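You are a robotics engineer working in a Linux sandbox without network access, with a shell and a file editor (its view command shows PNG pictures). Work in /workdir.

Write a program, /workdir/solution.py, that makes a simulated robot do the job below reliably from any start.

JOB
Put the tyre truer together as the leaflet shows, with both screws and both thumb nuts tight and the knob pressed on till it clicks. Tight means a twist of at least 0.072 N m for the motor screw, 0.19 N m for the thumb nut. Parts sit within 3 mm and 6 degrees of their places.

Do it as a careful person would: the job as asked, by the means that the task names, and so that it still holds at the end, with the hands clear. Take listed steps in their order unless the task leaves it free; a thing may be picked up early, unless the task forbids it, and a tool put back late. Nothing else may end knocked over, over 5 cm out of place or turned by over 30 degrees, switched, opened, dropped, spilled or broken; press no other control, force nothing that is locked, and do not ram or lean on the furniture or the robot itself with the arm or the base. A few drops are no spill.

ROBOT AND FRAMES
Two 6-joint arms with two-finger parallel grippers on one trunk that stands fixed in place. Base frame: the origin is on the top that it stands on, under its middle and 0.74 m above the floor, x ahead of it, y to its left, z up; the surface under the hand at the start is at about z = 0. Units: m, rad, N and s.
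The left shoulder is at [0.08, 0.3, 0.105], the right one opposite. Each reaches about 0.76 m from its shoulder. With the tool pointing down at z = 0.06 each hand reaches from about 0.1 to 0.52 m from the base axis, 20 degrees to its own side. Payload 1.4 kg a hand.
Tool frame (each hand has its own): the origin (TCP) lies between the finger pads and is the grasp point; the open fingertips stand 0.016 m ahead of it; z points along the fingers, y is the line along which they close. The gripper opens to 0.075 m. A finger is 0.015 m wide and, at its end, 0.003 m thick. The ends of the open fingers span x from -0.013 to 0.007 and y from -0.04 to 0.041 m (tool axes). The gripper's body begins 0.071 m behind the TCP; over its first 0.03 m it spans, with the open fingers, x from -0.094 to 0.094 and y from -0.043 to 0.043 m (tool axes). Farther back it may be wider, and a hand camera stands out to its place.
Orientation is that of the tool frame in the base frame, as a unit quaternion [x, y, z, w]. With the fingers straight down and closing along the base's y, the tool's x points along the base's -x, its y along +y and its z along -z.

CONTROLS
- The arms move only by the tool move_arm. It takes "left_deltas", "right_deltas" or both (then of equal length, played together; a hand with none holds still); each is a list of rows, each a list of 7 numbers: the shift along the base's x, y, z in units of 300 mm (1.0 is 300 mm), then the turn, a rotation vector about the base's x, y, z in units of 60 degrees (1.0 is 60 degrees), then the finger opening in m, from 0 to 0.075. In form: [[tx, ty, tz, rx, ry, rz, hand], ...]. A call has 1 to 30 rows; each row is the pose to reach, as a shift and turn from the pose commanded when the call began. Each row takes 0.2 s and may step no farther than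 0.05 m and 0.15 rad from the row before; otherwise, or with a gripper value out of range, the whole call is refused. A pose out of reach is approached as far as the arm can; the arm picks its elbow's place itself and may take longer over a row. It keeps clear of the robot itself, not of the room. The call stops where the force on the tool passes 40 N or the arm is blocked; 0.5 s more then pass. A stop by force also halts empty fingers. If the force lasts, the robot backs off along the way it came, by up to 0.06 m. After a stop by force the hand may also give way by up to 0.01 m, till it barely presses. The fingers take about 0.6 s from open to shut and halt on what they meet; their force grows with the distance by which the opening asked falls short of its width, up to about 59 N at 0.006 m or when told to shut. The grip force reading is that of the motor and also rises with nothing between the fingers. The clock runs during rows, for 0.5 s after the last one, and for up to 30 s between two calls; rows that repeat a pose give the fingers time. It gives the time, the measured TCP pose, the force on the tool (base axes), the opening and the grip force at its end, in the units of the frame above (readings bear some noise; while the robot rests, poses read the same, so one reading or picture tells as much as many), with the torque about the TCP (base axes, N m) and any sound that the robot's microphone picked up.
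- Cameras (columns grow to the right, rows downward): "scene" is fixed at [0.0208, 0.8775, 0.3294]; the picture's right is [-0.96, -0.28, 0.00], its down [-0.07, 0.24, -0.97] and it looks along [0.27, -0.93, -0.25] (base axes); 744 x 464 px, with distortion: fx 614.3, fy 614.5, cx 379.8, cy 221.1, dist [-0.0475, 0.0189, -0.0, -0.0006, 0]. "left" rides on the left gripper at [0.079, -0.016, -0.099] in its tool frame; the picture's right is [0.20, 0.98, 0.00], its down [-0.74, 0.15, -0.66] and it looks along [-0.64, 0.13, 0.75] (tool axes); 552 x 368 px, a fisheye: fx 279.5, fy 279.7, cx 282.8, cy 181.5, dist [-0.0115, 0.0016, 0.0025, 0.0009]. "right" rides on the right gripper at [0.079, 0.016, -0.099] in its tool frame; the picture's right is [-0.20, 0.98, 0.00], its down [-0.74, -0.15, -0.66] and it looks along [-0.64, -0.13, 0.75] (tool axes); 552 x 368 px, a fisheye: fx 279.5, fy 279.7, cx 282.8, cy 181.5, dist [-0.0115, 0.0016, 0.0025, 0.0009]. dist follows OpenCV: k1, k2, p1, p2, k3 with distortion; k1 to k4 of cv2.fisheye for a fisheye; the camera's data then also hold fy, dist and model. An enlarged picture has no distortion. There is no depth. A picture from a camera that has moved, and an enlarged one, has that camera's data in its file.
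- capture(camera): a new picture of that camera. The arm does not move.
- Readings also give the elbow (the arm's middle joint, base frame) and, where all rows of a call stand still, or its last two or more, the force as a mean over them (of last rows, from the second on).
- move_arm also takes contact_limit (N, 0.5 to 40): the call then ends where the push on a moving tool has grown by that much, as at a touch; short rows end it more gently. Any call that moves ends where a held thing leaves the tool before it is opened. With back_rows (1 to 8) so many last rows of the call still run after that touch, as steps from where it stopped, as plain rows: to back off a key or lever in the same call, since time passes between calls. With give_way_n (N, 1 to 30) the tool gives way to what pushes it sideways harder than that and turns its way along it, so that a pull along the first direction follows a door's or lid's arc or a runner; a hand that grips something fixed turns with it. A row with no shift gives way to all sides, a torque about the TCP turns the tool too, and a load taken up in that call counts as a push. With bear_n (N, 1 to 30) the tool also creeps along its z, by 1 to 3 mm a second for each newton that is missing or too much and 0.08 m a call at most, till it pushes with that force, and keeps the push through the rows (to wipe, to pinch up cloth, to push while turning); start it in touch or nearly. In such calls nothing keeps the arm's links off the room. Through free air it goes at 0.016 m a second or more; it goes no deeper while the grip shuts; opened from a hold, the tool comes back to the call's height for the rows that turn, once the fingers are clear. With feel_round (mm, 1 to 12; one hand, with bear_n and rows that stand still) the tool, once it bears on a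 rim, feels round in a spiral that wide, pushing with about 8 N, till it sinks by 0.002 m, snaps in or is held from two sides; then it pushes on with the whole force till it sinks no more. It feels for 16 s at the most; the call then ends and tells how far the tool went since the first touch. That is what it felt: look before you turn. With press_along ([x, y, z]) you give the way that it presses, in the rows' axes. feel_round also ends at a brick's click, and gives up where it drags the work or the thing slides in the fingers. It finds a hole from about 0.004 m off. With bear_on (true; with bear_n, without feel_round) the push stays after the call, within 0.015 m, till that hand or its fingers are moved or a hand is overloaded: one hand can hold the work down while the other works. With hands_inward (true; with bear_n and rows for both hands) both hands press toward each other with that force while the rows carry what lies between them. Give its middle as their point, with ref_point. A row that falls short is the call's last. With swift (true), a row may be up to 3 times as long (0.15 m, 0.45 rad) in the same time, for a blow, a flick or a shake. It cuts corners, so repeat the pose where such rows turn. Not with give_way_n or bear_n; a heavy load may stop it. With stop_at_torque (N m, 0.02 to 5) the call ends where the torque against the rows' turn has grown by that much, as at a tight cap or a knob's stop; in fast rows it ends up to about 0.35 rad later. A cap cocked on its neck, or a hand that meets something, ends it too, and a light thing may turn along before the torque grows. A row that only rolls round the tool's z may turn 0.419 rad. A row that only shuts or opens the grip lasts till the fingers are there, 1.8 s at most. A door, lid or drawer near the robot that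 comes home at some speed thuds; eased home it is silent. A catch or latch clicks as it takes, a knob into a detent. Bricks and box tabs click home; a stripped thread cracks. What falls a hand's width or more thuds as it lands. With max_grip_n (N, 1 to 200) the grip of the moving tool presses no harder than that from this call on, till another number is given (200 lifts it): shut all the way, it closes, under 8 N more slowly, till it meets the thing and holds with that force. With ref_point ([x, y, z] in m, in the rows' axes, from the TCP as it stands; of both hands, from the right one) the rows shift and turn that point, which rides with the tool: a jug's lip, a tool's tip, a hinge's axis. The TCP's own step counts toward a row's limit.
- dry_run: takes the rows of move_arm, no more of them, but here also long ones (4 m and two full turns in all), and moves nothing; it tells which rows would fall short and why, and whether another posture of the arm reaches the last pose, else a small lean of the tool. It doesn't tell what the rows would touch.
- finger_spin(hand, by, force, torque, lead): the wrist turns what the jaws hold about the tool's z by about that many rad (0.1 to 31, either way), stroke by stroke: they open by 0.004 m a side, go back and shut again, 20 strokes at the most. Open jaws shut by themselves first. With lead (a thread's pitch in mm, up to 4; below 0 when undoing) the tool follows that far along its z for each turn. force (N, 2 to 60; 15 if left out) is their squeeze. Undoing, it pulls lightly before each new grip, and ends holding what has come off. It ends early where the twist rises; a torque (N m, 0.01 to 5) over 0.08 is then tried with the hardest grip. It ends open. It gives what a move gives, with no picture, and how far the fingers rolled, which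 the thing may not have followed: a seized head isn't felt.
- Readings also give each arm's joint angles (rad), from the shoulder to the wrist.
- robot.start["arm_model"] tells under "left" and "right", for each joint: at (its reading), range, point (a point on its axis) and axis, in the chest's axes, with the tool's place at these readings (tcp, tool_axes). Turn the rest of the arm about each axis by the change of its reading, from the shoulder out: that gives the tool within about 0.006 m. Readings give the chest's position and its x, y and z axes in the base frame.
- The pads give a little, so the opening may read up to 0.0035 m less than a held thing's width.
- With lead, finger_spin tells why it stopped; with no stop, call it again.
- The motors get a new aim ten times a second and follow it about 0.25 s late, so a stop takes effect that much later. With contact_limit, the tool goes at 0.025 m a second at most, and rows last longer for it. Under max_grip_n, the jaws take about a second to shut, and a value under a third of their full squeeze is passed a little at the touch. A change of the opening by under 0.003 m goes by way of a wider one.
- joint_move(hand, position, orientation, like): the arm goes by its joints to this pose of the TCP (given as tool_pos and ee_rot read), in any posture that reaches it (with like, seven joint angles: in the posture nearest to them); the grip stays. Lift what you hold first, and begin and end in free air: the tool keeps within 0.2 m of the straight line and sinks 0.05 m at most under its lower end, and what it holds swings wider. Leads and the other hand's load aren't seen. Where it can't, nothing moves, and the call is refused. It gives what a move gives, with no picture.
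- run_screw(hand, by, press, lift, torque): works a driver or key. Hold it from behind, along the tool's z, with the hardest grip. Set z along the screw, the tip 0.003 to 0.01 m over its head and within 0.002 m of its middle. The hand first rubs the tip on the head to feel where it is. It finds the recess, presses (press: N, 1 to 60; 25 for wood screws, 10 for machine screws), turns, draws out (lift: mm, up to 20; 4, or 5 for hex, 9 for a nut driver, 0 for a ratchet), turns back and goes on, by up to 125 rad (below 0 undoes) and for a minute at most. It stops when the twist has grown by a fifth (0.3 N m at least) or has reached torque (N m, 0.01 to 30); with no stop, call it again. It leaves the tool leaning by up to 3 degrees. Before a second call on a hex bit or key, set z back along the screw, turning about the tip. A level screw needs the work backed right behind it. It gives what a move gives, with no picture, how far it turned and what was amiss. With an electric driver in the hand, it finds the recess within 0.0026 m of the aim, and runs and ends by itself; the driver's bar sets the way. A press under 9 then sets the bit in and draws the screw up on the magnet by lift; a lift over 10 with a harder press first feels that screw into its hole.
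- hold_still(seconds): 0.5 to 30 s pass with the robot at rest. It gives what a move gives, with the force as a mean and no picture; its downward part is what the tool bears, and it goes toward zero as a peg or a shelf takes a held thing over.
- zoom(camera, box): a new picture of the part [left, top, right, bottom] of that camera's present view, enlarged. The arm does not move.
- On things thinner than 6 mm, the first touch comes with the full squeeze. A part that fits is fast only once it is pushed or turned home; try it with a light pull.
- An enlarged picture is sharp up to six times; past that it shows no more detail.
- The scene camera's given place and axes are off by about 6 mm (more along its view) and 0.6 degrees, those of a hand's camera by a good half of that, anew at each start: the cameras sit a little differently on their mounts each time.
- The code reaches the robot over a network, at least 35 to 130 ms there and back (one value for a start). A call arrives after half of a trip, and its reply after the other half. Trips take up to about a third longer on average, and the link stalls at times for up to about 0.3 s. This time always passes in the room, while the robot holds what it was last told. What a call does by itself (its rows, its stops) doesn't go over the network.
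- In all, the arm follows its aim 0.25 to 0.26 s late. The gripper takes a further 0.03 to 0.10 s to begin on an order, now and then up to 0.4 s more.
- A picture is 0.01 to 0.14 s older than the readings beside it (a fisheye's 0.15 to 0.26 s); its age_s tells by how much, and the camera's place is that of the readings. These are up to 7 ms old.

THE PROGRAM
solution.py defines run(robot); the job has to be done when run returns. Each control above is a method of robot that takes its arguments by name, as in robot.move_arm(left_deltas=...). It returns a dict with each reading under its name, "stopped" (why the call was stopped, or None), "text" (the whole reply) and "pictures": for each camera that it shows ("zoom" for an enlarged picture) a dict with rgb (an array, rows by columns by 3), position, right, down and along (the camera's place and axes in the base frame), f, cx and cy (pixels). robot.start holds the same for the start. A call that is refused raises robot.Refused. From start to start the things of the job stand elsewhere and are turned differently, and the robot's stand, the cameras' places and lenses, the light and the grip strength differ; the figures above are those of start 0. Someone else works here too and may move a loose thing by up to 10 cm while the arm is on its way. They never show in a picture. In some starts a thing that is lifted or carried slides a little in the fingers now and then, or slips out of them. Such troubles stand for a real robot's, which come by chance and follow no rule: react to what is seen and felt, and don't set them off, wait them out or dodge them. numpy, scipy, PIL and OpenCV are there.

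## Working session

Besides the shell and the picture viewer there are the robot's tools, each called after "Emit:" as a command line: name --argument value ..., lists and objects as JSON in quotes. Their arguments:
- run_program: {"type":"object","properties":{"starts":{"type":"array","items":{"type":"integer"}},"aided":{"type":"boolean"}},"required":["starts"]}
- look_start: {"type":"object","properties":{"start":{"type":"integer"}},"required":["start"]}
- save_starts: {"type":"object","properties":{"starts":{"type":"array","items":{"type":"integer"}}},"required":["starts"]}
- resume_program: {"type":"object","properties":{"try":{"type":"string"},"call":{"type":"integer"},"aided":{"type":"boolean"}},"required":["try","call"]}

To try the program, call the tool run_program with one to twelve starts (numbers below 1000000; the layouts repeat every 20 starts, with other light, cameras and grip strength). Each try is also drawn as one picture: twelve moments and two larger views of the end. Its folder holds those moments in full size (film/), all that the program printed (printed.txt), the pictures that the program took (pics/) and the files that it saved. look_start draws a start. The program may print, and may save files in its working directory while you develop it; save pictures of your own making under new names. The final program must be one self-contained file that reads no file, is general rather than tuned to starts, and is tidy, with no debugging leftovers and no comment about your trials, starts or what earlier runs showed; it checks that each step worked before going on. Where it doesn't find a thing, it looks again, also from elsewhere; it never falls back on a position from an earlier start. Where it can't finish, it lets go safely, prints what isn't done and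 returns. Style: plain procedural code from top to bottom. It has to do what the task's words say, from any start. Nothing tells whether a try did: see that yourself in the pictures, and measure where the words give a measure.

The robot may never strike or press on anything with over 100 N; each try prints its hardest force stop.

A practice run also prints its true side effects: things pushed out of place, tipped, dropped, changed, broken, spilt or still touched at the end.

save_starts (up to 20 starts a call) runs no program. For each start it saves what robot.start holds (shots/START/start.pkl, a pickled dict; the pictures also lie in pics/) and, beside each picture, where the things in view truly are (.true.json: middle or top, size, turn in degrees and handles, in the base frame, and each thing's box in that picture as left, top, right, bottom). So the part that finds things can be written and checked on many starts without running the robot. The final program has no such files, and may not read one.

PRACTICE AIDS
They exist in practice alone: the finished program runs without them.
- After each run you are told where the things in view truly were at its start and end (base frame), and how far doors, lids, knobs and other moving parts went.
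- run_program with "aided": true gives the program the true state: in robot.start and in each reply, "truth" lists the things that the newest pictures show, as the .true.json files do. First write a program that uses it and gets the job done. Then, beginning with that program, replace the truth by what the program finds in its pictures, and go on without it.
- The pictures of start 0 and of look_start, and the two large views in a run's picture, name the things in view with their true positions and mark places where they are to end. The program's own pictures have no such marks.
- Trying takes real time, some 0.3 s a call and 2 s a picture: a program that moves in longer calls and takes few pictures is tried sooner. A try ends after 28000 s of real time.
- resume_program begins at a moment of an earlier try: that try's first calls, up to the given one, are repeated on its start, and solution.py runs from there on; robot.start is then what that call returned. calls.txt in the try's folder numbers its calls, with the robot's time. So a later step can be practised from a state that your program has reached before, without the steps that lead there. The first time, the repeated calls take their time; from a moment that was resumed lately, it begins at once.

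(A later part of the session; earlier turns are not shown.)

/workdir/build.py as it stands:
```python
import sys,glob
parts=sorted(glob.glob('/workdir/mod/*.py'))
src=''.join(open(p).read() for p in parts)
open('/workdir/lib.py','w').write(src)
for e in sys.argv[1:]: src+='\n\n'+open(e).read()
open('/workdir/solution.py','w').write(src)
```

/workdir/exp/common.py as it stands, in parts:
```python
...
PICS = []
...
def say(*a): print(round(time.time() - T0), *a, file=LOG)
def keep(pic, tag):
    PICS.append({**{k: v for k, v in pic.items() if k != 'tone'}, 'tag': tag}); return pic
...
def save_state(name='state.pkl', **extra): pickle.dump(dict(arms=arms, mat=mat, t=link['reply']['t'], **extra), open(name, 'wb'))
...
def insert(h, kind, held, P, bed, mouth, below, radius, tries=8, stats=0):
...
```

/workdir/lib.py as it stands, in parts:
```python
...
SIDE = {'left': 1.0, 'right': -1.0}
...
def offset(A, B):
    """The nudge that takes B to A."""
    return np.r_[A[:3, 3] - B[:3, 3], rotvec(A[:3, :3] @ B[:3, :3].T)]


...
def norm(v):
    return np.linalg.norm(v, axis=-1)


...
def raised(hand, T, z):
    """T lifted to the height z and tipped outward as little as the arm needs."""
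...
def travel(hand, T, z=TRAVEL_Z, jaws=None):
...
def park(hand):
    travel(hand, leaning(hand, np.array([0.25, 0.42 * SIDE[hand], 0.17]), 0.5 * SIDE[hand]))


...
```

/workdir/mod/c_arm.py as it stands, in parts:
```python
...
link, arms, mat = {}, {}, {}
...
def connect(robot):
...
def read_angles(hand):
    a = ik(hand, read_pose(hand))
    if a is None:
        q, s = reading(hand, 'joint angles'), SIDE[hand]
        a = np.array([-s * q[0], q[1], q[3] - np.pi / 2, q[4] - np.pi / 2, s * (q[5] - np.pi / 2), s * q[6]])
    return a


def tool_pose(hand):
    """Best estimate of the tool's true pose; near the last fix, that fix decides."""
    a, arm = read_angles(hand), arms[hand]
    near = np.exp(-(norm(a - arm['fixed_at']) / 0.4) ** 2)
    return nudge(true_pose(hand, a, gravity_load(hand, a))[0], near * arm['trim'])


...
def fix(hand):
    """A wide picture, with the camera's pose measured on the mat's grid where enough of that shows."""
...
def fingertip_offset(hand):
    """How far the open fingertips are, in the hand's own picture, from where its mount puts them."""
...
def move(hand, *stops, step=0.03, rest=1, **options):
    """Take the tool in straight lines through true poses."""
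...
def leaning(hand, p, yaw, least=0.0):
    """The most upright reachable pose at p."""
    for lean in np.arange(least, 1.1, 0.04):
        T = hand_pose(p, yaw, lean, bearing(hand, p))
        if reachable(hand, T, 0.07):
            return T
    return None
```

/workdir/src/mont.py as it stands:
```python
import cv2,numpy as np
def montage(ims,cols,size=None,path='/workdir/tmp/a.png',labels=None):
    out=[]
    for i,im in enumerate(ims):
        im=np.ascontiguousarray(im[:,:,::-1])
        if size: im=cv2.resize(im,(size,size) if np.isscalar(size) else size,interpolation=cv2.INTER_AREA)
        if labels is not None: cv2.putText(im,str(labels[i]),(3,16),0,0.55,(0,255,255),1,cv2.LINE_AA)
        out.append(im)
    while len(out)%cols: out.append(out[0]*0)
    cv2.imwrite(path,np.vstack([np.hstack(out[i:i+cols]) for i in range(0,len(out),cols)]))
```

```bash
cd /workdir && cat > exp/e8.py <<'E'
VIEWS = [(0.44, 0.26, -0.1), (0.36, 0.34, 1.33), (0.28, 0.34, 1.38), (0.24, 0.38, 1.32), (0.28, 0.26, -1.38), (0.24, 0.26, -1.72),
         (0.24, 0.06, -2.43), (0.24, 0.14, -1.63), (0.4, 0.06, -0.61)]
def main(robot):
    connect(robot)
    for h, s in SIDE.items():
        move(h, raised(h, tool_pose(h), 0.16))
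    for h, s in SIDE.items():
        tips = []
        for i, (x, y, yaw) in enumerate([(0.33, 0.24, -0.5)] + VIEWS):
            travel(h, leaning(h, np.array([x, y * s, 0.17 if i else 0.15]), yaw * s), 0.15)
            before = tool_pose(h); pic = keep(fix(h), f'{h}{i}'); PICS[-1].update(hand=h, a=read_angles(h))
            say(h, i, 't', link['reply']['t'], pic['fixed'], offset(tool_pose(h), before) * 1e3)
            if i in (0, 2, 5, 8):
                d, sh = fingertip_offset(h); tips.append((d, sh)); say('   tips', d * 1e3, round(sh, 2))
        arms[h]['tips'] = tips
        park(h)
    save_state()
E
python build.py exp/common.py exp/e8.py
```

```text
(no output)
```

Emit:
run_program --starts '[0,1,2,3,4,5,6,7,8,9,10,11]'

```text
start 0: the program ran to its end; ended at 67 s after 54 calls; force stops 0; side effects: none; picture: runs/029_start0/film.png
truly, at the start (base frame, m): truer motor middle [0.389, 0.254, 0.027], turned 161.0 degrees; wheel spindle middle [0.475, -0.292, 0.021], turned -177.0 degrees; spindle clamp middle [0.195, 0.158, 0.013], turned 172.0 degrees; abrasive block middle [0.274, -0.212, 0.025], turned -9.0 degrees; motor screw middle [0.464, 0.151, 0.014], turned 57.0 degrees; motor screw middle [0.291, 0.353, 0.014], turned 135.0 degrees; thumb nut middle [0.357, -0.308, 0.013], turned -19.0 degrees; thumb nut middle [0.458, -0.184, 0.013], turned -9.0 degrees; speed knob middle [0.255, 0.203, 0.014], turned -146.0 degrees; stubby screwdriver middle [0.389, 0.371, 0.054], turned 76.0 degrees; truer bed middle [0.378, 0.075, 0.043], turned -90.0 degrees; truer work board middle [0.37, 0.075, 0.02], turned -90.0 degrees; truer leaflet middle [0.645, 0.058, 0.133], turned -91.0 degrees
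truly, at the end (base frame, m): truer motor middle [0.389, 0.254, 0.027], turned 161.0 degrees; wheel spindle middle [0.475, -0.292, 0.021], turned -177.0 degrees; spindle clamp middle [0.195, 0.158, 0.013], turned 172.0 degrees; abrasive block middle [0.274, -0.212, 0.025], turned -9.0 degrees; motor screw middle [0.464, 0.151, 0.014], turned 57.0 degrees; motor screw middle [0.291, 0.353, 0.014], turned 135.0 degrees; thumb nut middle [0.357, -0.308, 0.013], turned -19.0 degrees; thumb nut middle [0.458, -0.184, 0.013], turned -9.0 degrees; speed knob middle [0.255, 0.203, 0.014], turned -146.0 degrees; stubby screwdriver middle [0.389, 0.371, 0.054], turned 76.0 degrees; truer work board middle [0.37, 0.075, 0.02], turned -90.0 degrees; truer bed middle [0.378, 0.075, 0.043], turned -90.0 degrees

start 1: the program ran to its end; ended at 66 s after 54 calls; force stops 0; side effects: none; picture: runs/029_start1/film.png
truly, at the start (base frame, m): truer motor middle [0.424, 0.092, 0.027], turned -116.0 degrees; wheel spindle middle [0.434, -0.346, 0.021], turned 173.0 degrees; spindle clamp middle [0.434, -0.229, 0.016], turned -99.0 degrees; abrasive block middle [0.218, -0.372, 0.025], turned -63.0 degrees; motor screw middle [0.26, 0.244, 0.014], turned 44.0 degrees; thumb nut middle [0.206, -0.012, 0.013], turned 77.0 degrees; thumb nut middle [0.343, -0.348, 0.013], turned 126.0 degrees; speed knob middle [0.167, -0.086, 0.014], turned -151.0 degrees; stubby screwdriver middle [0.339, 0.221, 0.054], turned 76.0 degrees; truer bed middle [0.328, -0.075, 0.043], turned -90.0 degrees; truer work board middle [0.32, -0.075, 0.02], turned -90.0 degrees; truer leaflet middle [0.592, -0.075, 0.133], turned -90.0 degrees
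truly, at the end (base frame, m): truer motor middle [0.424, 0.092, 0.027], turned -116.0 degrees; wheel spindle middle [0.434, -0.346, 0.021], turned 173.0 degrees; spindle clamp middle [0.434, -0.229, 0.016], turned -99.0 degrees; abrasive block middle [0.218, -0.372, 0.025], turned -63.0 degrees; motor screw middle [0.26, 0.244, 0.014], turned 44.0 degrees; thumb nut middle [0.206, -0.012, 0.013], turned 77.0 degrees; thumb nut middle [0.343, -0.348, 0.013], turned 126.0 degrees; speed knob middle [0.167, -0.086, 0.014], turned -151.0 degrees; stubby screwdriver middle [0.339, 0.221, 0.054], turned 76.0 degrees; red tape gun middle [0.149, 0.742, 0.029], turned 2.0 degrees; truer bed middle [0.328, -0.075, 0.043], turned -90.0 degrees; truer work board middle [0.32, -0.075, 0.02], turned -90.0 degrees

start 2: the program ran to its end; ended at 65 s after 54 calls; force stops 0; side effects: none; picture: runs/029_start2/film.png
truly, at the start (base frame, m): truer motor middle [0.459, 0.155, 0.027], turned 45.0 degrees; wheel spindle middle [0.488, -0.146, 0.021], turned -88.0 degrees; spindle clamp middle [0.229, -0.284, 0.016], turned 153.0 degrees; abrasive block middle [0.188, -0.138, 0.024], turned -152.0 degrees; motor screw middle [0.511, 0.081, 0.014], turned 45.0 degrees; motor screw middle [0.273, -0.063, 0.014], turned 131.0 degrees; thumb nut middle [0.256, 0.077, 0.013], turned -94.0 degrees; thumb nut middle [0.425, -0.424, 0.013], turned 68.0 degrees; speed knob middle [0.283, 0.258, 0.014], turned -144.0 degrees; stubby screwdriver middle [0.389, 0.271, 0.054], turned 76.0 degrees; truer bed middle [0.378, -0.025, 0.043], turned -90.0 degrees; truer work board middle [0.37, -0.025, 0.02], turned -90.0 degrees; truer leaflet middle [0.645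, 0.002, 0.133], turned -90.0 degrees
truly, at the end (base frame, m): truer motor middle [0.459, 0.155, 0.027], turned 45.0 degrees; wheel spindle middle [0.488, -0.146, 0.021], turned -88.0 degrees; spindle clamp middle [0.229, -0.284, 0.016], turned 153.0 degrees; abrasive block middle [0.188, -0.138, 0.024], turned -152.0 degrees; motor screw middle [0.511, 0.081, 0.014], turned 45.0 degrees; thumb nut middle [0.256, 0.077, 0.013], turned -94.0 degrees; thumb nut middle [0.425, -0.424, 0.013], turned 68.0 degrees; speed knob middle [0.283, 0.258, 0.014], turned -144.0 degrees; stubby screwdriver middle [0.389, 0.271, 0.054], turned 76.0 degrees; red tape gun middle [0.199, 0.792, 0.029], turned 2.0 degrees; truer bed middle [0.378, -0.025, 0.043], turned -90.0 degrees; truer work board middle [0.37, -0.025, 0.02], turned -90.0 degrees

start 3: the program ran to its end; ended at 67 s after 54 calls; force stops 0; side effects: none; picture: runs/029_start3/film.png
truly, at the start (base frame, m): truer motor middle [0.284, 0.218, 0.027], turned -28.0 degrees; wheel spindle middle [0.483, -0.254, 0.021], turned 49.0 degrees; spindle clamp middle [0.27, -0.246, 0.016], turned -33.0 degrees; abrasive block middle [0.459, -0.383, 0.025], turned 68.0 degrees; motor screw middle [0.375, 0.114, 0.014], turned 92.0 degrees; motor screw middle [0.52, 0.145, 0.014], turned 63.0 degrees; thumb nut middle [0.234, -0.137, 0.013], turned 95.0 degrees; thumb nut middle [0.504, -0.014, 0.013], turned 73.0 degrees; speed knob middle [0.221, 0.142, 0.014], turned 84.0 degrees; stubby screwdriver middle [0.388, 0.271, 0.054], turned 64.0 degrees; truer bed middle [0.378, -0.025, 0.043], turned -90.0 degrees; truer work board middle [0.37, -0.025, 0.02], turned -90.0 degrees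; truer leaflet middle [0.642, -0.025, 0.133], turned -90.0 degrees
truly, at the end (base frame, m): truer motor middle [0.284, 0.218, 0.027], turned -28.0 degrees; wheel spindle middle [0.483, -0.254, 0.021], turned 49.0 degrees; spindle clamp middle [0.27, -0.246, 0.016], turned -33.0 degrees; abrasive block middle [0.459, -0.383, 0.025], turned 68.0 degrees; motor screw middle [0.375, 0.114, 0.014], turned 92.0 degrees; motor screw middle [0.52, 0.145, 0.014], turned 63.0 degrees; thumb nut middle [0.234, -0.137, 0.013], turned 95.0 degrees; thumb nut middle [0.504, -0.014, 0.013], turned 73.0 degrees; speed knob middle [0.221, 0.142, 0.014], turned 84.0 degrees; stubby screwdriver middle [0.388, 0.271, 0.054], turned 64.0 degrees; red tape gun middle [0.199, 0.792, 0.029], turned 2.0 degrees; truer bed middle [0.378, -0.025, 0.043], turned -90.0 degrees

start 4: the program ran to its end; ended at 62 s after 53 calls; force stops 0; side effects: none; picture: runs/029_start4/film.png
truly, at the start (base frame, m): truer motor middle [0.449, 0.046, 0.027], turned -132.0 degrees; wheel spindle middle [0.433, -0.27, 0.021], turned -117.0 degrees; spindle clamp middle [0.233, -0.396, 0.016], turned -137.0 degrees; abrasive block middle [0.462, -0.471, 0.025], turned 71.0 degrees; motor screw middle [0.247, 0.058, 0.014], turned 121.0 degrees; motor screw middle [0.345, 0.048, 0.014], turned 99.0 degrees; thumb nut middle [0.375, -0.004, 0.013], turned -27.0 degrees; thumb nut middle [0.354, -0.262, 0.013], turned 125.0 degrees; speed knob middle [0.377, 0.044, 0.014], turned 76.0 degrees; stubby screwdriver middle [0.389, 0.171, 0.054], turned 76.0 degrees; truer bed middle [0.378, -0.125, 0.043], turned -90.0 degrees; truer work board middle [0.37, -0.125, 0.02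], turned -90.0 degrees; truer leaflet middle [0.642, -0.125, 0.133], turned -90.0 degrees; red tape gun middle [0.199, 0.692, 0.029], turned 2.0 degrees
truly, at the end (base frame, m): truer motor middle [0.449, 0.046, 0.027], turned -132.0 degrees; wheel spindle middle [0.433, -0.27, 0.021], turned -117.0 degrees; spindle clamp middle [0.233, -0.396, 0.016], turned -137.0 degrees; abrasive block middle [0.462, -0.471, 0.025], turned 71.0 degrees; motor screw middle [0.247, 0.058, 0.014], turned 121.0 degrees; motor screw middle [0.345, 0.048, 0.014], turned 99.0 degrees; thumb nut middle [0.375, -0.004, 0.013], turned -27.0 degrees; thumb nut middle [0.354, -0.262, 0.013], turned 125.0 degrees; speed knob middle [0.377, 0.044, 0.014], turned 76.0 degrees; stubby screwdriver middle [0.389, 0.171, 0.054], turned 76.0 degrees; red tape gun middle [0.199, 0.692, 0.029], turned 2.0 degrees; truer bed middle [0.378, -0.125, 0.043], turned -90.0 degrees; truer work board middle [0.37, -0.125, 0.02], turned -90.0 degrees; truer leaflet middle [0.642, -0.125, 0.133], turned -90.0 degrees

start 5: the program ran to its end; ended at 65 s after 54 calls; force stops 0; side effects: none; picture: runs/029_start5/film.png
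truly, at the start (base frame, m): truer motor middle [0.351, 0.213, 0.027], turned -170.0 degrees; wheel spindle middle [0.157, 0.045, 0.021], turned -106.0 degrees; spindle clamp middle [0.26, -0.216, 0.016], turned -117.0 degrees; abrasive block middle [0.427, -0.088, 0.025], turned -121.0 degrees; motor screw middle [0.438, 0.043, 0.014], turned -66.0 degrees; motor screw middle [0.262, 0.401, 0.014], turned 30.0 degrees; thumb nut middle [0.429, 0.19, 0.013], turned 155.0 degrees; thumb nut middle [0.167, -0.186, 0.013], turned 144.0 degrees; speed knob middle [0.406, 0.327, 0.014], turned -104.0 degrees; stubby screwdriver middle [0.339, 0.371, 0.054], turned 76.0 degrees; truer bed middle [0.328, 0.075, 0.043], turned -90.0 degrees; truer work board middle [0.32, 0.075, 0.02], turned -90.0 degrees; truer leaflet middle [0.592, 0.075, 0.133], turned -90.0 degrees
truly, at the end (base frame, m): truer motor middle [0.351, 0.213, 0.027], turned -170.0 degrees; wheel spindle middle [0.157, 0.045, 0.021], turned -106.0 degrees; spindle clamp middle [0.26, -0.216, 0.016], turned -117.0 degrees; abrasive block middle [0.427, -0.088, 0.025], turned -121.0 degrees; motor screw middle [0.438, 0.043, 0.014], turned -66.0 degrees; motor screw middle [0.262, 0.401, 0.014], turned 30.0 degrees; thumb nut middle [0.429, 0.19, 0.013], turned 155.0 degrees; speed knob middle [0.406, 0.327, 0.014], turned -104.0 degrees; stubby screwdriver middle [0.339, 0.371, 0.054], turned 76.0 degrees; truer work board middle [0.32, 0.075, 0.02], turned -90.0 degrees; truer bed middle [0.328, 0.075, 0.043], turned -90.0 degrees

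start 6: the program ran to its end; ended at 66 s after 54 calls; force stops 0; side effects: none; picture: runs/029_start6/film.png
truly, at the start (base frame, m): truer motor middle [0.382, 0.135, 0.027], turned 170.0 degrees; wheel spindle middle [0.351, -0.231, 0.021], turned -71.0 degrees; spindle clamp middle [0.238, -0.261, 0.016], turned -119.0 degrees; abrasive block middle [0.453, -0.337, 0.025], turned 27.0 degrees; motor screw middle [0.482, 0.163, 0.014], turned -66.0 degrees; motor screw middle [0.262, 0.047, 0.014], turned -97.0 degrees; thumb nut middle [0.493, -0.211, 0.013], turned -19.0 degrees; thumb nut middle [0.399, -0.436, 0.013], turned -116.0 degrees; speed knob middle [0.197, 0.135, 0.011], turned -101.0 degrees; stubby screwdriver middle [0.389, 0.271, 0.054], turned 76.0 degrees; truer bed middle [0.378, -0.025, 0.043], turned -90.0 degrees; truer work board middle [0.37, -0.025, 0.02], turned -90.0 degrees; truer leaflet middle [0.648, -0.012, 0.133], turned -91.0 degrees
truly, at the end (base frame, m): truer motor middle [0.382, 0.135, 0.027], turned 170.0 degrees; wheel spindle middle [0.351, -0.231, 0.021], turned -71.0 degrees; spindle clamp middle [0.238, -0.261, 0.016], turned -119.0 degrees; abrasive block middle [0.453, -0.337, 0.025], turned 27.0 degrees; motor screw middle [0.482, 0.163, 0.014], turned -66.0 degrees; motor screw middle [0.262, 0.047, 0.014], turned -97.0 degrees; thumb nut middle [0.493, -0.211, 0.013], turned -19.0 degrees; thumb nut middle [0.399, -0.436, 0.013], turned -116.0 degrees; speed knob middle [0.197, 0.135, 0.011], turned -101.0 degrees; stubby screwdriver middle [0.389, 0.271, 0.054], turned 76.0 degrees; red tape gun middle [0.199, 0.792, 0.029], turned 2.0 degrees; truer bed middle [0.378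, -0.025, 0.043], turned -90.0 degrees; truer work board middle [0.37, -0.025, 0.02], turned -90.0 degrees

start 7: the program ran to its end; ended at 69 s after 54 calls; force stops 0; side effects: none; picture: runs/029_start7/film.png
truly, at the start (base frame, m): truer motor middle [0.203, 0.075, 0.027], turned 62.0 degrees; wheel spindle middle [0.39, -0.125, 0.021], turned 2.0 degrees; spindle clamp middle [0.36, -0.2, 0.016], turned 14.0 degrees; abrasive block middle [0.277, -0.273, 0.025], turned -76.0 degrees; motor screw middle [0.344, 0.305, 0.014], turned -151.0 degrees; thumb nut middle [0.495, -0.176, 0.013], turned 21.0 degrees; thumb nut middle [0.087, -0.083, 0.007], turned 23.0 degrees; speed knob middle [0.441, 0.171, 0.014], turned 5.0 degrees; stubby screwdriver middle [0.388, 0.321, 0.054], turned 67.0 degrees; truer bed middle [0.378, 0.025, 0.043], turned -90.0 degrees; truer work board middle [0.37, 0.025, 0.02], turned -90.0 degrees; truer leaflet middle [0.642, 0.025, 0.133], turned -90.0 degrees
truly, at the end (base frame, m): truer motor middle [0.203, 0.075, 0.027], turned 62.0 degrees; wheel spindle middle [0.39, -0.125, 0.021], turned 2.0 degrees; spindle clamp middle [0.36, -0.2, 0.016], turned 14.0 degrees; abrasive block middle [0.277, -0.273, 0.025], turned -76.0 degrees; motor screw middle [0.344, 0.305, 0.014], turned -151.0 degrees; thumb nut middle [0.495, -0.176, 0.013], turned 21.0 degrees; thumb nut middle [0.087, -0.083, 0.007], turned 23.0 degrees; speed knob middle [0.441, 0.171, 0.014], turned 5.0 degrees; stubby screwdriver middle [0.388, 0.321, 0.054], turned 66.0 degrees; truer work board middle [0.37, 0.025, 0.02], turned -90.0 degrees; truer bed middle [0.378, 0.025, 0.043], turned -90.0 degrees

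start 8: the program ran to its end; ended at 71 s after 54 calls; force stops 0; side effects: none; picture: runs/029_start8/film.png
truly, at the start (base frame, m): truer motor middle [0.223, 0.22, 0.027], turned 156.0 degrees; wheel spindle middle [0.477, -0.19, 0.021], turned -152.0 degrees; spindle clamp middle [0.37, -0.215, 0.016], turned 60.0 degrees; abrasive block middle [0.463, -0.326, 0.025], turned 2.0 degrees; motor screw middle [0.319, 0.348, 0.014], turned 174.0 degrees; motor screw middle [0.255, 0.137, 0.014], turned -104.0 degrees; thumb nut middle [0.197, -0.175, 0.009], turned 122.0 degrees; thumb nut middle [0.219, 0.048, 0.013], turned -61.0 degrees; speed knob middle [0.255, 0.34, 0.014], turned -112.0 degrees; stubby screwdriver middle [0.389, 0.321, 0.054], turned 76.0 degrees; truer bed middle [0.378, 0.025, 0.043], turned -90.0 degrees; truer work board middle [0.37, 0.025, 0.02], turned -90.0 degrees; truer leaflet middle [0.642, 0.025, 0.133], turned -90.0 degrees
truly, at the end (base frame, m): truer motor middle [0.223, 0.22, 0.027], turned 156.0 degrees; wheel spindle middle [0.477, -0.19, 0.021], turned -152.0 degrees; spindle clamp middle [0.37, -0.215, 0.016], turned 60.0 degrees; abrasive block middle [0.463, -0.326, 0.025], turned 2.0 degrees; motor screw middle [0.319, 0.348, 0.014], turned 174.0 degrees; motor screw middle [0.255, 0.137, 0.014], turned -104.0 degrees; thumb nut middle [0.197, -0.175, 0.009], turned 122.0 degrees; thumb nut middle [0.219, 0.048, 0.013], turned -61.0 degrees; speed knob middle [0.255, 0.34, 0.014], turned -112.0 degrees; stubby screwdriver middle [0.389, 0.321, 0.054], turned 76.0 degrees; truer work board middle [0.37, 0.025, 0.02], turned -90.0 degrees; truer bed middle [0.378, 0.025, 0.043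], turned -90.0 degrees; red tape gun middle [0.199, 0.842, 0.029], turned 2.0 degrees

start 9: the program ran to its end; ended at 67 s after 54 calls; force stops 0; side effects: none; picture: runs/029_start9/film.png
truly, at the start (base frame, m): truer motor middle [0.416, 0.141, 0.027], turned 16.0 degrees; wheel spindle middle [0.17, -0.156, 0.021], turned 57.0 degrees; spindle clamp middle [0.359, -0.443, 0.016], turned 22.0 degrees; abrasive block middle [0.376, -0.363, 0.025], turned 168.0 degrees; motor screw middle [0.425, -0.067, 0.014], turned -137.0 degrees; motor screw middle [0.227, -0.024, 0.014], turned -71.0 degrees; thumb nut middle [0.192, -0.02, 0.013], turned -106.0 degrees; thumb nut middle [0.18, -0.329, 0.013], turned -86.0 degrees; speed knob middle [0.2, 0.148, 0.014], turned -17.0 degrees; stubby screwdriver middle [0.339, 0.221, 0.054], turned 76.0 degrees; truer bed middle [0.328, -0.075, 0.043], turned -90.0 degrees; truer work board middle [0.32, -0.075, 0.02], turned -90.0 degrees; truer leaflet middle [0.592, -0.075, 0.133], turned -90.0 degrees
truly, at the end (base frame, m): truer motor middle [0.416, 0.141, 0.027], turned 16.0 degrees; wheel spindle middle [0.17, -0.156, 0.021], turned 57.0 degrees; spindle clamp middle [0.359, -0.443, 0.016], turned 22.0 degrees; abrasive block middle [0.376, -0.363, 0.025], turned 168.0 degrees; motor screw middle [0.425, -0.067, 0.014], turned -137.0 degrees; motor screw middle [0.227, -0.024, 0.014], turned -71.0 degrees; thumb nut middle [0.192, -0.02, 0.013], turned -106.0 degrees; thumb nut middle [0.18, -0.329, 0.013], turned -86.0 degrees; speed knob middle [0.2, 0.148, 0.014], turned -17.0 degrees; stubby screwdriver middle [0.339, 0.221, 0.054], turned 76.0 degrees; red tape gun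 middle [0.149, 0.742, 0.029], turned 2.0 degrees; truer bed middle [0.328, -0.075, 0.043], turned -90.0 degrees; truer work board middle [0.32, -0.075, 0.02], turned -90.0 degrees

start 10: the program ran to its end; ended at 66 s after 54 calls; force stops 0; side effects: none; picture: runs/029_start10/film.png
truly, at the start (base frame, m): truer motor middle [0.421, 0.266, 0.027], turned 174.0 degrees; wheel spindle middle [0.138, -0.076, 0.016], turned 25.0 degrees; spindle clamp middle [0.274, -0.36, 0.016], turned 123.0 degrees; abrasive block middle [0.425, -0.261, 0.025], turned -147.0 degrees; motor screw middle [0.473, -0.062, 0.014], turned -179.0 degrees; motor screw middle [0.327, 0.224, 0.014], turned -11.0 degrees; thumb nut middle [0.236, -0.223, 0.013], turned -114.0 degrees; thumb nut middle [0.202, -0.157, 0.013], turned 103.0 degrees; speed knob middle [0.349, 0.178, 0.014], turned -90.0 degrees; stubby screwdriver middle [0.339, 0.321, 0.054], turned 76.0 degrees; truer bed middle [0.328, 0.025, 0.043], turned -90.0 degrees; truer work board middle [0.32, 0.025, 0.02], turned -90.0 degrees; truer leaflet middle [0.592, 0.025, 0.133], turned -90.0 degrees
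truly, at the end (base frame, m): truer motor middle [0.421, 0.266, 0.027], turned 174.0 degrees; wheel spindle middle [0.138, -0.076, 0.016], turned 25.0 degrees; spindle clamp middle [0.274, -0.36, 0.016], turned 123.0 degrees; abrasive block middle [0.425, -0.261, 0.025], turned -147.0 degrees; motor screw middle [0.473, -0.062, 0.014], turned -179.0 degrees; motor screw middle [0.327, 0.224, 0.014], turned -11.0 degrees; thumb nut middle [0.236, -0.223, 0.013], turned -114.0 degrees; thumb nut middle [0.202, -0.157, 0.013], turned 103.0 degrees; speed knob middle [0.349, 0.178, 0.014], turned -90.0 degrees; stubby screwdriver middle [0.339, 0.321, 0.054], turned 76.0 degrees; truer work board middle [0.32, 0.025, 0.02], turned -90.0 degrees; truer bed middle [0.328, 0.025, 0.043], turned -90.0 degrees

start 11: the program ran to its end; ended at 68 s after 54 calls; force stops 0; side effects: none; picture: runs/029_start11/film.png
truly, at the start (base frame, m): truer motor middle [0.402, 0.222, 0.027], turned -4.0 degrees; wheel spindle middle [0.383, -0.226, 0.021], turned -46.0 degrees; spindle clamp middle [0.285, -0.253, 0.016], turned -63.0 degrees; abrasive block middle [0.506, -0.254, 0.025], turned -76.0 degrees; motor screw middle [0.386, 0.269, 0.014], turned -155.0 degrees; motor screw middle [0.268, 0.004, 0.014], turned 133.0 degrees; thumb nut middle [0.395, -0.334, 0.013], turned 95.0 degrees; thumb nut middle [0.262, 0.071, 0.013], turned 165.0 degrees; speed knob middle [0.244, 0.151, 0.014], turned 46.0 degrees; stubby screwdriver middle [0.389, 0.371, 0.054], turned 76.0 degrees; truer bed middle [0.378, 0.075, 0.043], turned -90.0 degrees; truer work board middle [0.37, 0.075, 0.02], turned -90.0 degrees; truer leaflet middle [0.647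, 0.06, 0.133], turned -89.0 degrees
truly, at the end (base frame, m): truer motor middle [0.402, 0.222, 0.027], turned -4.0 degrees; wheel spindle middle [0.383, -0.226, 0.021], turned -46.0 degrees; spindle clamp middle [0.285, -0.253, 0.016], turned -63.0 degrees; abrasive block middle [0.506, -0.254, 0.025], turned -76.0 degrees; motor screw middle [0.386, 0.269, 0.014], turned -155.0 degrees; motor screw middle [0.268, 0.004, 0.014], turned 133.0 degrees; thumb nut middle [0.395, -0.334, 0.013], turned 95.0 degrees; thumb nut middle [0.262, 0.071, 0.013], turned 165.0 degrees; speed knob middle [0.244, 0.151, 0.014], turned 46.0 degrees; stubby screwdriver middle [0.389, 0.371, 0.054], turned 76.0 degrees; truer work board middle [0.37, 0.075, 0.02], turned -90.0 degrees; truer bed middle [0.378, 0.075, 0.043], turned -90.0 degrees
```

```bash
cd /workdir; ls runs | tail -13; for d in $(ls -d runs/* | tail -12); do echo $d $(stat -c %y $d/solution.py | cut -c12-19) $(tail -1 $d/log.txt | cut -c1-30) fails: $(grep -c False $d/log.txt); done; cat $(ls -d runs/* | tail -1)/log.txt
```

```text
028_start0
029_start0
029_start1
029_start10
029_start11
029_start2
029_start3
029_start4
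029_start5
029_start6
029_start7
029_start8
029_start9
runs/029_start0 21:03:25 111 right 9 t 63.1 True [ 0.03 fails: 0
runs/029_start1 21:04:05 100 right 9 t 62.8 True [-0.41 fails: 0
runs/029_start10 21:03:25 111 right 9 t 62.7 True [ 1.05 fails: 0
runs/029_start11 21:03:44 109 right 9 t 64.7 True [ 0.31 fails: 0
runs/029_start2 21:03:44 106 right 9 t 61.9 True [ 0.11 fails: 0
runs/029_start3 21:03:25 109 right 9 t 63.6 True [ 0.04 fails: 0
runs/029_start4 21:03:25 108 right 9 t 58.9 True [-0.45 fails: 1
runs/029_start5 21:03:45 106 right 9 t 61.2 True [-0.03 fails: 0
runs/029_start6 21:04:06 105 right 9 t 62.2 True [-0.31 fails: 0
runs/029_start7 21:04:08 103 right 9 t 65.4 True [-0.36 fails: 0
runs/029_start8 21:03:45 108 right 9 t 66.9 True [ 0.19 fails: 0
runs/029_start9 21:04:07 104 right 9 t 62.9 True [-0.98 fails: 0
5 left 0 t 4.0 True [  1.95  14.61   5.56  33.92   1.79 141.63]
8    tips [-6.01  2.01  4.77] 0.7
11 left 1 t 6.3 True [  1.   -11.96  -0.39 -12.75   8.96  -6.55]
16 left 2 t 9.5 True [ 7.26 -3.71  0.53 -7.17  3.46 -2.54]
17    tips [-6.08  2.06  4.94] 0.71
22 left 3 t 11.5 True [-0.06  0.76  0.84  0.01  0.35  1.56]
26 left 4 t 13.3 True [-0.03 -0.37  0.23 -0.35 -0.6  -1.54]
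35 left 5 t 21.6 True [ 0.06  0.41  0.25  0.63 -0.59  5.4 ]
37    tips [-6.17  2.1   4.61] 0.82
40 left 6 t 23.6 True [-0.21 -0.47 -0.19  0.86 -0.39  1.77]
45 left 7 t 25.7 True [ 0.21 -0.61 -1.51  5.08 -2.25  1.02]
48 left 8 t 27.9 True [-1.2  -0.88 -0.29  1.36 -3.15 -3.52]
51    tips [-6.08  2.06  4.76] 0.76
56 left 9 t 30.8 True [-1.3   1.6   0.22  5.59  0.63 -1.31]
61 right 0 t 35.7 True [ -1.27  -0.41   1.17   7.13 -13.21  -2.76]
63    tips [-0.97 -0.77  0.96] 0.98
66 right 1 t 38.0 True [ 0.17  2.69 -0.81  3.3   1.57  5.89]
72 right 2 t 41.1 True [ 0.42 -2.34  0.69  7.04  1.77  2.88]
74    tips [-0.96 -0.77  0.94] 0.99
77 right 3 t 43.3 True [ 0.04  0.77 -0.14  1.6  -0.02  1.94]
80 right 4 t 44.8 True [ 0.15  0.65 -0.21  2.08 -2.53  0.68]
88 right 5 t 53.6 True [-0.53 -0.36  0.39 -3.47  1.7  -1.99]
90    tips [-0.98 -0.77  0.92] 0.99
93 right 6 t 55.5 True [ 0.23  0.3   0.12  0.75  1.69 -1.17]
97 right 7 t 57.9 True [  0.94   0.31  -2.05 -12.46  -0.48  -2.12]
100 right 8 t 60.0 True [-0.89  0.39 -0.06 -1.51 -1.73  4.67]
101    tips [-0.93 -0.78  0.94] 0.96
104 right 9 t 62.9 True [-0.98  0.26 -0.27 -4.71 -2.33  2.69]
```

Emit:
run_program --starts '[12,13,14,15,16,17,18,19]'

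```text
start 12: the program ran to its end; ended at 66 s after 54 calls; force stops 0; side effects: none; picture: runs/030_start12/film.png
truly, at the start (base frame, m): truer motor middle [0.222, 0.071, 0.027], turned -136.0 degrees; wheel spindle middle [0.485, -0.228, 0.021], turned 104.0 degrees; spindle clamp middle [0.211, -0.165, 0.013], turned -170.0 degrees; abrasive block middle [0.396, -0.403, 0.025], turned -173.0 degrees; motor screw middle [0.318, 0.256, 0.014], turned -86.0 degrees; motor screw middle [0.474, 0.174, 0.014], turned 98.0 degrees; thumb nut middle [0.228, -0.263, 0.013], turned 111.0 degrees; thumb nut middle [0.26, -0.065, 0.013], turned -118.0 degrees; speed knob middle [0.322, 0.185, 0.014], turned 127.0 degrees; stubby screwdriver middle [0.389, 0.271, 0.054], turned 76.0 degrees; truer bed middle [0.378, -0.025, 0.043], turned -90.0 degrees; truer work board middle [0.37, -0.025, 0.02], turned -90.0 degrees; truer leaflet middle [0.642, -0.025, 0.133], turned -90.0 degrees
truly, at the end (base frame, m): truer motor middle [0.222, 0.071, 0.027], turned -136.0 degrees; wheel spindle middle [0.485, -0.228, 0.021], turned 104.0 degrees; spindle clamp middle [0.211, -0.165, 0.013], turned -170.0 degrees; abrasive block middle [0.396, -0.403, 0.025], turned -173.0 degrees; motor screw middle [0.318, 0.256, 0.014], turned -86.0 degrees; motor screw middle [0.474, 0.174, 0.014], turned 98.0 degrees; thumb nut middle [0.228, -0.263, 0.013], turned 111.0 degrees; speed knob middle [0.322, 0.185, 0.014], turned 127.0 degrees; stubby screwdriver middle [0.389, 0.271, 0.054], turned 76.0 degrees; red tape gun middle [0.199, 0.792, 0.029], turned 2.0 degrees; truer bed middle [0.378, -0.025, 0.043], turned -90.0 degrees

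start 13: the program ran to its end; ended at 68 s after 54 calls; force stops 0; side effects: none; picture: runs/030_start13/film.png
truly, at the start (base frame, m): truer motor middle [0.217, 0.25, 0.027], turned 30.0 degrees; wheel spindle middle [0.25, -0.383, 0.021], turned -92.0 degrees; spindle clamp middle [0.259, -0.245, 0.016], turned -90.0 degrees; abrasive block middle [0.324, -0.492, 0.025], turned -129.0 degrees; motor screw middle [0.464, 0.111, 0.014], turned -5.0 degrees; thumb nut middle [0.347, -0.405, 0.013], turned 49.0 degrees; thumb nut middle [0.146, 0.028, 0.009], turned -41.0 degrees; speed knob middle [0.165, -0.148, 0.014], turned 84.0 degrees; stubby screwdriver middle [0.339, 0.221, 0.054], turned 76.0 degrees; truer bed middle [0.328, -0.075, 0.043], turned -90.0 degrees; truer work board middle [0.32, -0.075, 0.02], turned -90.0 degrees; truer leaflet middle [0.595, -0.101, 0.133], turned -91.0 degrees
truly, at the end (base frame, m): truer motor middle [0.217, 0.25, 0.027], turned 30.0 degrees; wheel spindle middle [0.25, -0.383, 0.021], turned -92.0 degrees; spindle clamp middle [0.259, -0.245, 0.016], turned -90.0 degrees; abrasive block middle [0.324, -0.492, 0.025], turned -129.0 degrees; motor screw middle [0.464, 0.111, 0.014], turned -5.0 degrees; thumb nut middle [0.347, -0.405, 0.013], turned 49.0 degrees; thumb nut middle [0.146, 0.028, 0.009], turned -41.0 degrees; speed knob middle [0.165, -0.148, 0.014], turned 84.0 degrees; stubby screwdriver middle [0.339, 0.221, 0.054], turned 76.0 degrees; red tape gun middle [0.149, 0.742, 0.029], turned 2.0 degrees; truer bed middle [0.328, -0.075, 0.043], turned -90.0 degrees; truer work board middle [0.32, -0.075, 0.02], turned -90.0 degrees

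start 14: the program ran to its end; ended at 69 s after 54 calls; force stops 0; side effects: none; picture: runs/030_start14/film.png
truly, at the start (base frame, m): truer motor middle [0.333, 0.23, 0.027], turned -101.0 degrees; wheel spindle middle [0.34, -0.14, 0.021], turned 178.0 degrees; spindle clamp middle [0.258, -0.318, 0.016], turned 84.0 degrees; abrasive block middle [0.404, -0.368, 0.025], turned 43.0 degrees; motor screw middle [0.298, 0.156, 0.014], turned -111.0 degrees; thumb nut middle [0.286, -0.257, 0.013], turned 5.0 degrees; thumb nut middle [0.115, 0.058, 0.007], turned -11.0 degrees; speed knob middle [0.416, 0.306, 0.014], turned -177.0 degrees; stubby screwdriver middle [0.339, 0.321, 0.054], turned 76.0 degrees; truer bed middle [0.328, 0.025, 0.043], turned -90.0 degrees; truer work board middle [0.32, 0.025, 0.02], turned -90.0 degrees; truer leaflet middle [0.592, 0.025, 0.133], turned -90.0 degrees
truly, at the end (base frame, m): truer motor middle [0.333, 0.23, 0.027], turned -101.0 degrees; wheel spindle middle [0.34, -0.14, 0.021], turned 178.0 degrees; spindle clamp middle [0.258, -0.318, 0.016], turned 84.0 degrees; abrasive block middle [0.404, -0.368, 0.025], turned 43.0 degrees; motor screw middle [0.298, 0.156, 0.014], turned -111.0 degrees; thumb nut middle [0.286, -0.257, 0.013], turned 5.0 degrees; thumb nut middle [0.115, 0.058, 0.007], turned -11.0 degrees; speed knob middle [0.416, 0.306, 0.014], turned -177.0 degrees; stubby screwdriver middle [0.339, 0.321, 0.054], turned 76.0 degrees; truer work board middle [0.32, 0.025, 0.02], turned -90.0 degrees; truer bed middle [0.328, 0.025, 0.043], turned -90.0 degrees

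start 15: the program ran to its end; ended at 68 s after 54 calls; force stops 0; side effects: none; picture: runs/030_start15/film.png
truly, at the start (base frame, m): truer motor middle [0.291, 0.284, 0.027], turned -133.0 degrees; wheel spindle middle [0.383, -0.402, 0.021], turned 74.0 degrees; spindle clamp middle [0.261, -0.036, 0.016], turned -119.0 degrees; abrasive block middle [0.353, -0.306, 0.025], turned 159.0 degrees; motor screw middle [0.241, -0.197, 0.014], turned 30.0 degrees; thumb nut middle [0.465, -0.281, 0.013], turned -169.0 degrees; thumb nut middle [0.342, -0.159, 0.013], turned 92.0 degrees; speed knob middle [0.496, 0.221, 0.014], turned 13.0 degrees; stubby screwdriver middle [0.389, 0.271, 0.054], turned 76.0 degrees; truer bed middle [0.378, -0.025, 0.043], turned -90.0 degrees; truer work board middle [0.37, -0.025, 0.02], turned -90.0 degrees; truer leaflet middle [0.642, -0.025, 0.133], turned -90.0 degrees
truly, at the end (base frame, m): truer motor middle [0.291, 0.284, 0.027], turned -133.0 degrees; wheel spindle middle [0.383, -0.402, 0.021], turned 74.0 degrees; spindle clamp middle [0.261, -0.036, 0.016], turned -119.0 degrees; abrasive block middle [0.353, -0.306, 0.025], turned 159.0 degrees; motor screw middle [0.241, -0.197, 0.014], turned 30.0 degrees; thumb nut middle [0.465, -0.281, 0.013], turned -169.0 degrees; thumb nut middle [0.342, -0.159, 0.013], turned 92.0 degrees; speed knob middle [0.496, 0.221, 0.014], turned 13.0 degrees; stubby screwdriver middle [0.389, 0.271, 0.054], turned 76.0 degrees; red tape gun middle [0.199, 0.792, 0.029], turned 2.0 degrees; truer bed middle [0.378, -0.025, 0.043], turned -90.0 degrees

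start 16: the program ran to its end; ended at 64 s after 54 calls; force stops 0; side effects: none; picture: runs/030_start16/film.png
truly, at the start (base frame, m): truer motor middle [0.2, 0.018, 0.027], turned -78.0 degrees; wheel spindle middle [0.47, -0.225, 0.021], turned 143.0 degrees; spindle clamp middle [0.19, -0.109, 0.01], turned -87.0 degrees; abrasive block middle [0.455, -0.333, 0.025], turned 53.0 degrees; motor screw middle [0.307, 0.241, 0.014], turned -106.0 degrees; motor screw middle [0.515, -0.077, 0.014], turned -119.0 degrees; thumb nut middle [0.249, -0.319, 0.013], turned 46.0 degrees; thumb nut middle [0.28, -0.246, 0.013], turned -170.0 degrees; speed knob middle [0.45, 0.208, 0.014], turned 12.0 degrees; stubby screwdriver middle [0.389, 0.221, 0.054], turned 76.0 degrees; truer bed middle [0.378, -0.075, 0.043], turned -90.0 degrees; truer work board middle [0.37, -0.075, 0.02], turned -90.0 degrees; truer leaflet middle [0.642, -0.075, 0.133], turned -90.0 degrees
truly, at the end (base frame, m): truer motor middle [0.2, 0.018, 0.027], turned -78.0 degrees; wheel spindle middle [0.47, -0.225, 0.021], turned 143.0 degrees; spindle clamp middle [0.19, -0.109, 0.01], turned -87.0 degrees; abrasive block middle [0.455, -0.333, 0.025], turned 53.0 degrees; motor screw middle [0.307, 0.241, 0.014], turned -106.0 degrees; motor screw middle [0.515, -0.077, 0.014], turned -119.0 degrees; thumb nut middle [0.249, -0.319, 0.013], turned 46.0 degrees; thumb nut middle [0.28, -0.246, 0.013], turned -170.0 degrees; speed knob middle [0.45, 0.208, 0.014], turned 12.0 degrees; stubby screwdriver middle [0.389, 0.221, 0.054], turned 76.0 degrees; red tape gun middle [0.199, 0.742, 0.029], turned 2.0 degrees; truer bed middle [0.378, -0.075, 0.043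], turned -90.0 degrees; truer work board middle [0.37, -0.075, 0.02], turned -90.0 degrees

start 17: the program ran to its end; ended at 66 s after 54 calls; force stops 0; side effects: none; picture: runs/030_start17/film.png
truly, at the start (base frame, m): truer motor middle [0.192, 0.099, 0.026], turned -36.0 degrees; wheel spindle middle [0.409, -0.274, 0.021], turned 173.0 degrees; spindle clamp middle [0.51, 0.12, 0.016], turned -100.0 degrees; abrasive block middle [0.215, -0.227, 0.025], turned 127.0 degrees; motor screw middle [0.308, -0.135, 0.014], turned -49.0 degrees; motor screw middle [0.255, 0.259, 0.014], turned 0.0 degrees; thumb nut middle [0.226, 0.193, 0.013], turned -143.0 degrees; thumb nut middle [0.219, 0.009, 0.013], turned 88.0 degrees; speed knob middle [0.274, 0.199, 0.014], turned 90.0 degrees; stubby screwdriver middle [0.389, 0.321, 0.054], turned 76.0 degrees; truer bed middle [0.378, 0.025, 0.043], turned -90.0 degrees; truer work board middle [0.37, 0.025, 0.02], turned -90.0 degrees; truer leaflet middle [0.642, 0.025, 0.133], turned -90.0 degrees
truly, at the end (base frame, m): truer motor middle [0.192, 0.099, 0.026], turned -36.0 degrees; wheel spindle middle [0.409, -0.274, 0.021], turned 173.0 degrees; spindle clamp middle [0.51, 0.12, 0.016], turned -100.0 degrees; abrasive block middle [0.215, -0.227, 0.025], turned 127.0 degrees; motor screw middle [0.308, -0.135, 0.014], turned -49.0 degrees; motor screw middle [0.255, 0.259, 0.014], turned 0.0 degrees; thumb nut middle [0.226, 0.193, 0.013], turned -143.0 degrees; thumb nut middle [0.219, 0.009, 0.013], turned 88.0 degrees; speed knob middle [0.274, 0.199, 0.014], turned 90.0 degrees; stubby screwdriver middle [0.389, 0.321, 0.054], turned 76.0 degrees; red tape gun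 middle [0.199, 0.842, 0.029], turned 2.0 degrees; truer work board middle [0.37, 0.025, 0.02], turned -90.0 degrees; truer bed middle [0.378, 0.025, 0.043], turned -90.0 degrees

start 18: the program ran to its end; ended at 67 s after 54 calls; force stops 0; side effects: none; picture: runs/030_start18/film.png
truly, at the start (base frame, m): truer motor middle [0.222, 0.086, 0.027], turned -5.0 degrees; wheel spindle middle [0.367, -0.393, 0.021], turned 22.0 degrees; spindle clamp middle [0.218, -0.176, 0.013], turned -160.0 degrees; abrasive block middle [0.275, -0.327, 0.025], turned 96.0 degrees; motor screw middle [0.352, 0.086, 0.014], turned -12.0 degrees; motor screw middle [0.198, -0.053, 0.008], turned -1.0 degrees; thumb nut middle [0.365, 0.13, 0.013], turned -162.0 degrees; thumb nut middle [0.242, -0.245, 0.013], turned 178.0 degrees; speed knob middle [0.267, 0.157, 0.014], turned 57.0 degrees; stubby screwdriver middle [0.388, 0.271, 0.054], turned 64.0 degrees; truer bed middle [0.378, -0.025, 0.043], turned -90.0 degrees; truer work board middle [0.37, -0.025, 0.02], turned -90.0 degrees; truer leaflet middle [0.642, -0.025, 0.133], turned -90.0 degrees
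truly, at the end (base frame, m): truer motor middle [0.222, 0.086, 0.027], turned -5.0 degrees; wheel spindle middle [0.367, -0.393, 0.021], turned 22.0 degrees; spindle clamp middle [0.218, -0.176, 0.013], turned -160.0 degrees; abrasive block middle [0.275, -0.327, 0.025], turned 96.0 degrees; motor screw middle [0.352, 0.086, 0.014], turned -12.0 degrees; motor screw middle [0.198, -0.053, 0.008], turned -1.0 degrees; thumb nut middle [0.365, 0.13, 0.013], turned -162.0 degrees; thumb nut middle [0.242, -0.245, 0.013], turned 178.0 degrees; speed knob middle [0.267, 0.157, 0.014], turned 57.0 degrees; stubby screwdriver middle [0.388, 0.271, 0.054], turned 64.0 degrees; red tape gun middle [0.199, 0.792, 0.029], turned 2.0 degrees; truer bed middle [0.378, -0.025, 0.043], turned -90.0 degrees

start 19: the program ran to its end; ended at 67 s after 54 calls; force stops 0; side effects: none; picture: runs/030_start19/film.png
truly, at the start (base frame, m): truer motor middle [0.434, 0.184, 0.027], turned -16.0 degrees; wheel spindle middle [0.412, -0.225, 0.021], turned 32.0 degrees; spindle clamp middle [0.228, -0.041, 0.016], turned 94.0 degrees; abrasive block middle [0.172, -0.213, 0.025], turned -95.0 degrees; motor screw middle [0.205, -0.1, 0.014], turned -6.0 degrees; motor screw middle [0.148, -0.103, 0.008], turned 172.0 degrees; thumb nut middle [0.335, -0.211, 0.013], turned 113.0 degrees; thumb nut middle [0.294, -0.096, 0.013], turned -178.0 degrees; speed knob middle [0.446, 0.031, 0.014], turned 171.0 degrees; stubby screwdriver middle [0.339, 0.321, 0.054], turned 76.0 degrees; truer bed middle [0.328, 0.025, 0.043], turned -90.0 degrees; truer work board middle [0.32, 0.025, 0.02], turned -90.0 degrees; truer leaflet middle [0.592, 0.025,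 0.133], turned -90.0 degrees
truly, at the end (base frame, m): truer motor middle [0.434, 0.184, 0.027], turned -16.0 degrees; wheel spindle middle [0.412, -0.225, 0.021], turned 32.0 degrees; spindle clamp middle [0.228, -0.041, 0.016], turned 94.0 degrees; abrasive block middle [0.172, -0.213, 0.025], turned -95.0 degrees; motor screw middle [0.205, -0.1, 0.014], turned -6.0 degrees; motor screw middle [0.148, -0.103, 0.008], turned 172.0 degrees; thumb nut middle [0.335, -0.211, 0.013], turned 113.0 degrees; thumb nut middle [0.294, -0.096, 0.013], turned -178.0 degrees; speed knob middle [0.446, 0.031, 0.014], turned 171.0 degrees; stubby screwdriver middle [0.339, 0.321, 0.054], turned 76.0 degrees; truer work board middle [0.32, 0.025, 0.02], turned -90.0 degrees; truer bed middle [0.328, 0.025, 0.043], turned -90.0 degrees
```

```bash
cd /workdir && mkdir -p data/sv && for d in runs/029_start* runs/030_start*; do n=${d##*start}; mv $d/pics.pkl data/sv/$n.pkl; cp $d/state.pkl data/sv/state$n.pkl; echo -n "$n: fails $(grep -c False $d/log.txt) "; grep tips $d/log.txt | awk '{printf "%s ", $NF}'; grep -E "(left|right) [0-9]" $d/log.txt | python -c "
import sys,re,numpy as np
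A=np.array([[float(v) for v in re.search(r'\[(.*)\]',l).group(1).split()] for l in sys.stdin]);n=np.linalg.norm(A[:,:3],axis=1);print(n[[0,1,2,10,11,12]].round(0),n[[*range(3,10),*range(13,20)]].max().round(1))"; done; du -sh runs data; df -h /workdir | tail -1
python - <<'E'
import sys;sys.path.insert(0,'/workdir/src')
import pickle
from mont import montage
L=pickle.load(open('/workdir/data/sv/7.pkl','rb'))
montage([p['rgb'] for p in L],5,size=360,labels=[p['tag'] for p in L])
E
```

```text
0: fails 0 0.94 0.96 0.97 0.98 0.99 1.0 0.99 1.0 [ 6.  2.  2. 23.  3.  5.] 1.9
1: fails 0 0.9 0.97 0.94 0.8 0.96 0.97 0.94 0.94 [2. 3. 4. 8. 2. 7.] 4.0
10: fails 0 0.98 0.98 0.99 0.98 0.99 0.97 0.96 0.95 [ 5.  7. 10.  6.  2.  1.] 2.0
11: fails 0 0.9 0.94 0.93 0.97 0.94 0.96 0.97 0.95 [ 6.  4.  5. 11.  1.  3.] 2.4
2: fails 0 1.0 1.0 0.98 1.0 0.98 0.99 0.98 0.97 [ 5.  4.  9. 11.  3.  4.] 1.6
3: fails 0 0.98 0.98 0.98 0.97 0.86 0.78 0.81 0.9 [ 6.  4.  7. 13.  4.  6.] 2.9
4: fails 1 0.9 0.91 0.9 0.91 0.97 1.0 1.0 0.99 [ 3.  2.  3. 41.  6.  7.] 1.8
5: fails 0 0.91 0.99 0.99 0.98 0.98 0.99 0.99 0.97 [5. 3. 3. 8. 2. 2.] 2.0
6: fails 0 0.9 0.98 0.95 0.97 0.96 0.97 0.94 0.95 [8. 2. 4. 9. 4. 2.] 1.5
7: fails 0 0.94 0.99 1.0 0.96 0.97 0.99 0.96 0.94 [16. 12.  6. 16.  5.  6.] 2.4
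8: fails 0 0.99 0.99 0.99 0.99 0.99 0.99 1.0 0.98 [ 5.  2.  3. 43.  4.  2.] 3.8
9: fails 0 0.7 0.71 0.82 0.76 0.98 0.99 0.99 0.96 [16. 12.  8.  2.  3.  2.] 2.3
12: fails 0 0.99 0.99 0.99 0.99 0.97 0.99 0.99 1.0 [ 6.  3.  8. 14.  6.  3.] 2.6
13: fails 0 0.96 0.97 0.96 0.92 0.98 0.99 0.99 0.99 [ 8.  5.  3. 34.  2.  5.] 2.9
14: fails 0 0.99 1.0 0.97 1.0 0.95 0.99 0.96 0.99 [5. 1. 3. 4. 2. 6.] 3.4
15: fails 0 0.98 0.98 0.99 0.98 0.87 0.84 0.83 0.87 [ 4.  3.  8. 10.  3.  4.] 1.3
16: fails 0 0.93 0.92 0.92 0.95 0.95 0.99 0.99 0.97 [8. 4. 2. 3. 2. 2.] 2.6
17: fails 0 0.92 1.0 0.94 0.99 0.97 0.97 0.97 0.97 [ 4.  2.  3. 10.  4.  1.] 2.4
18: fails 0 0.99 0.99 0.97 0.99 0.99 0.99 1.0 0.99 [8. 3. 2. 7. 3. 4.] 2.4
19: fails 0 0.99 0.99 0.99 0.97 0.71 0.7 0.7 0.71 [ 7.  2.  3. 16.  4.  3.] 2.1
1.5G	runs
664M	data
/dev/vda        252G  3.6G   78G   5% /
```

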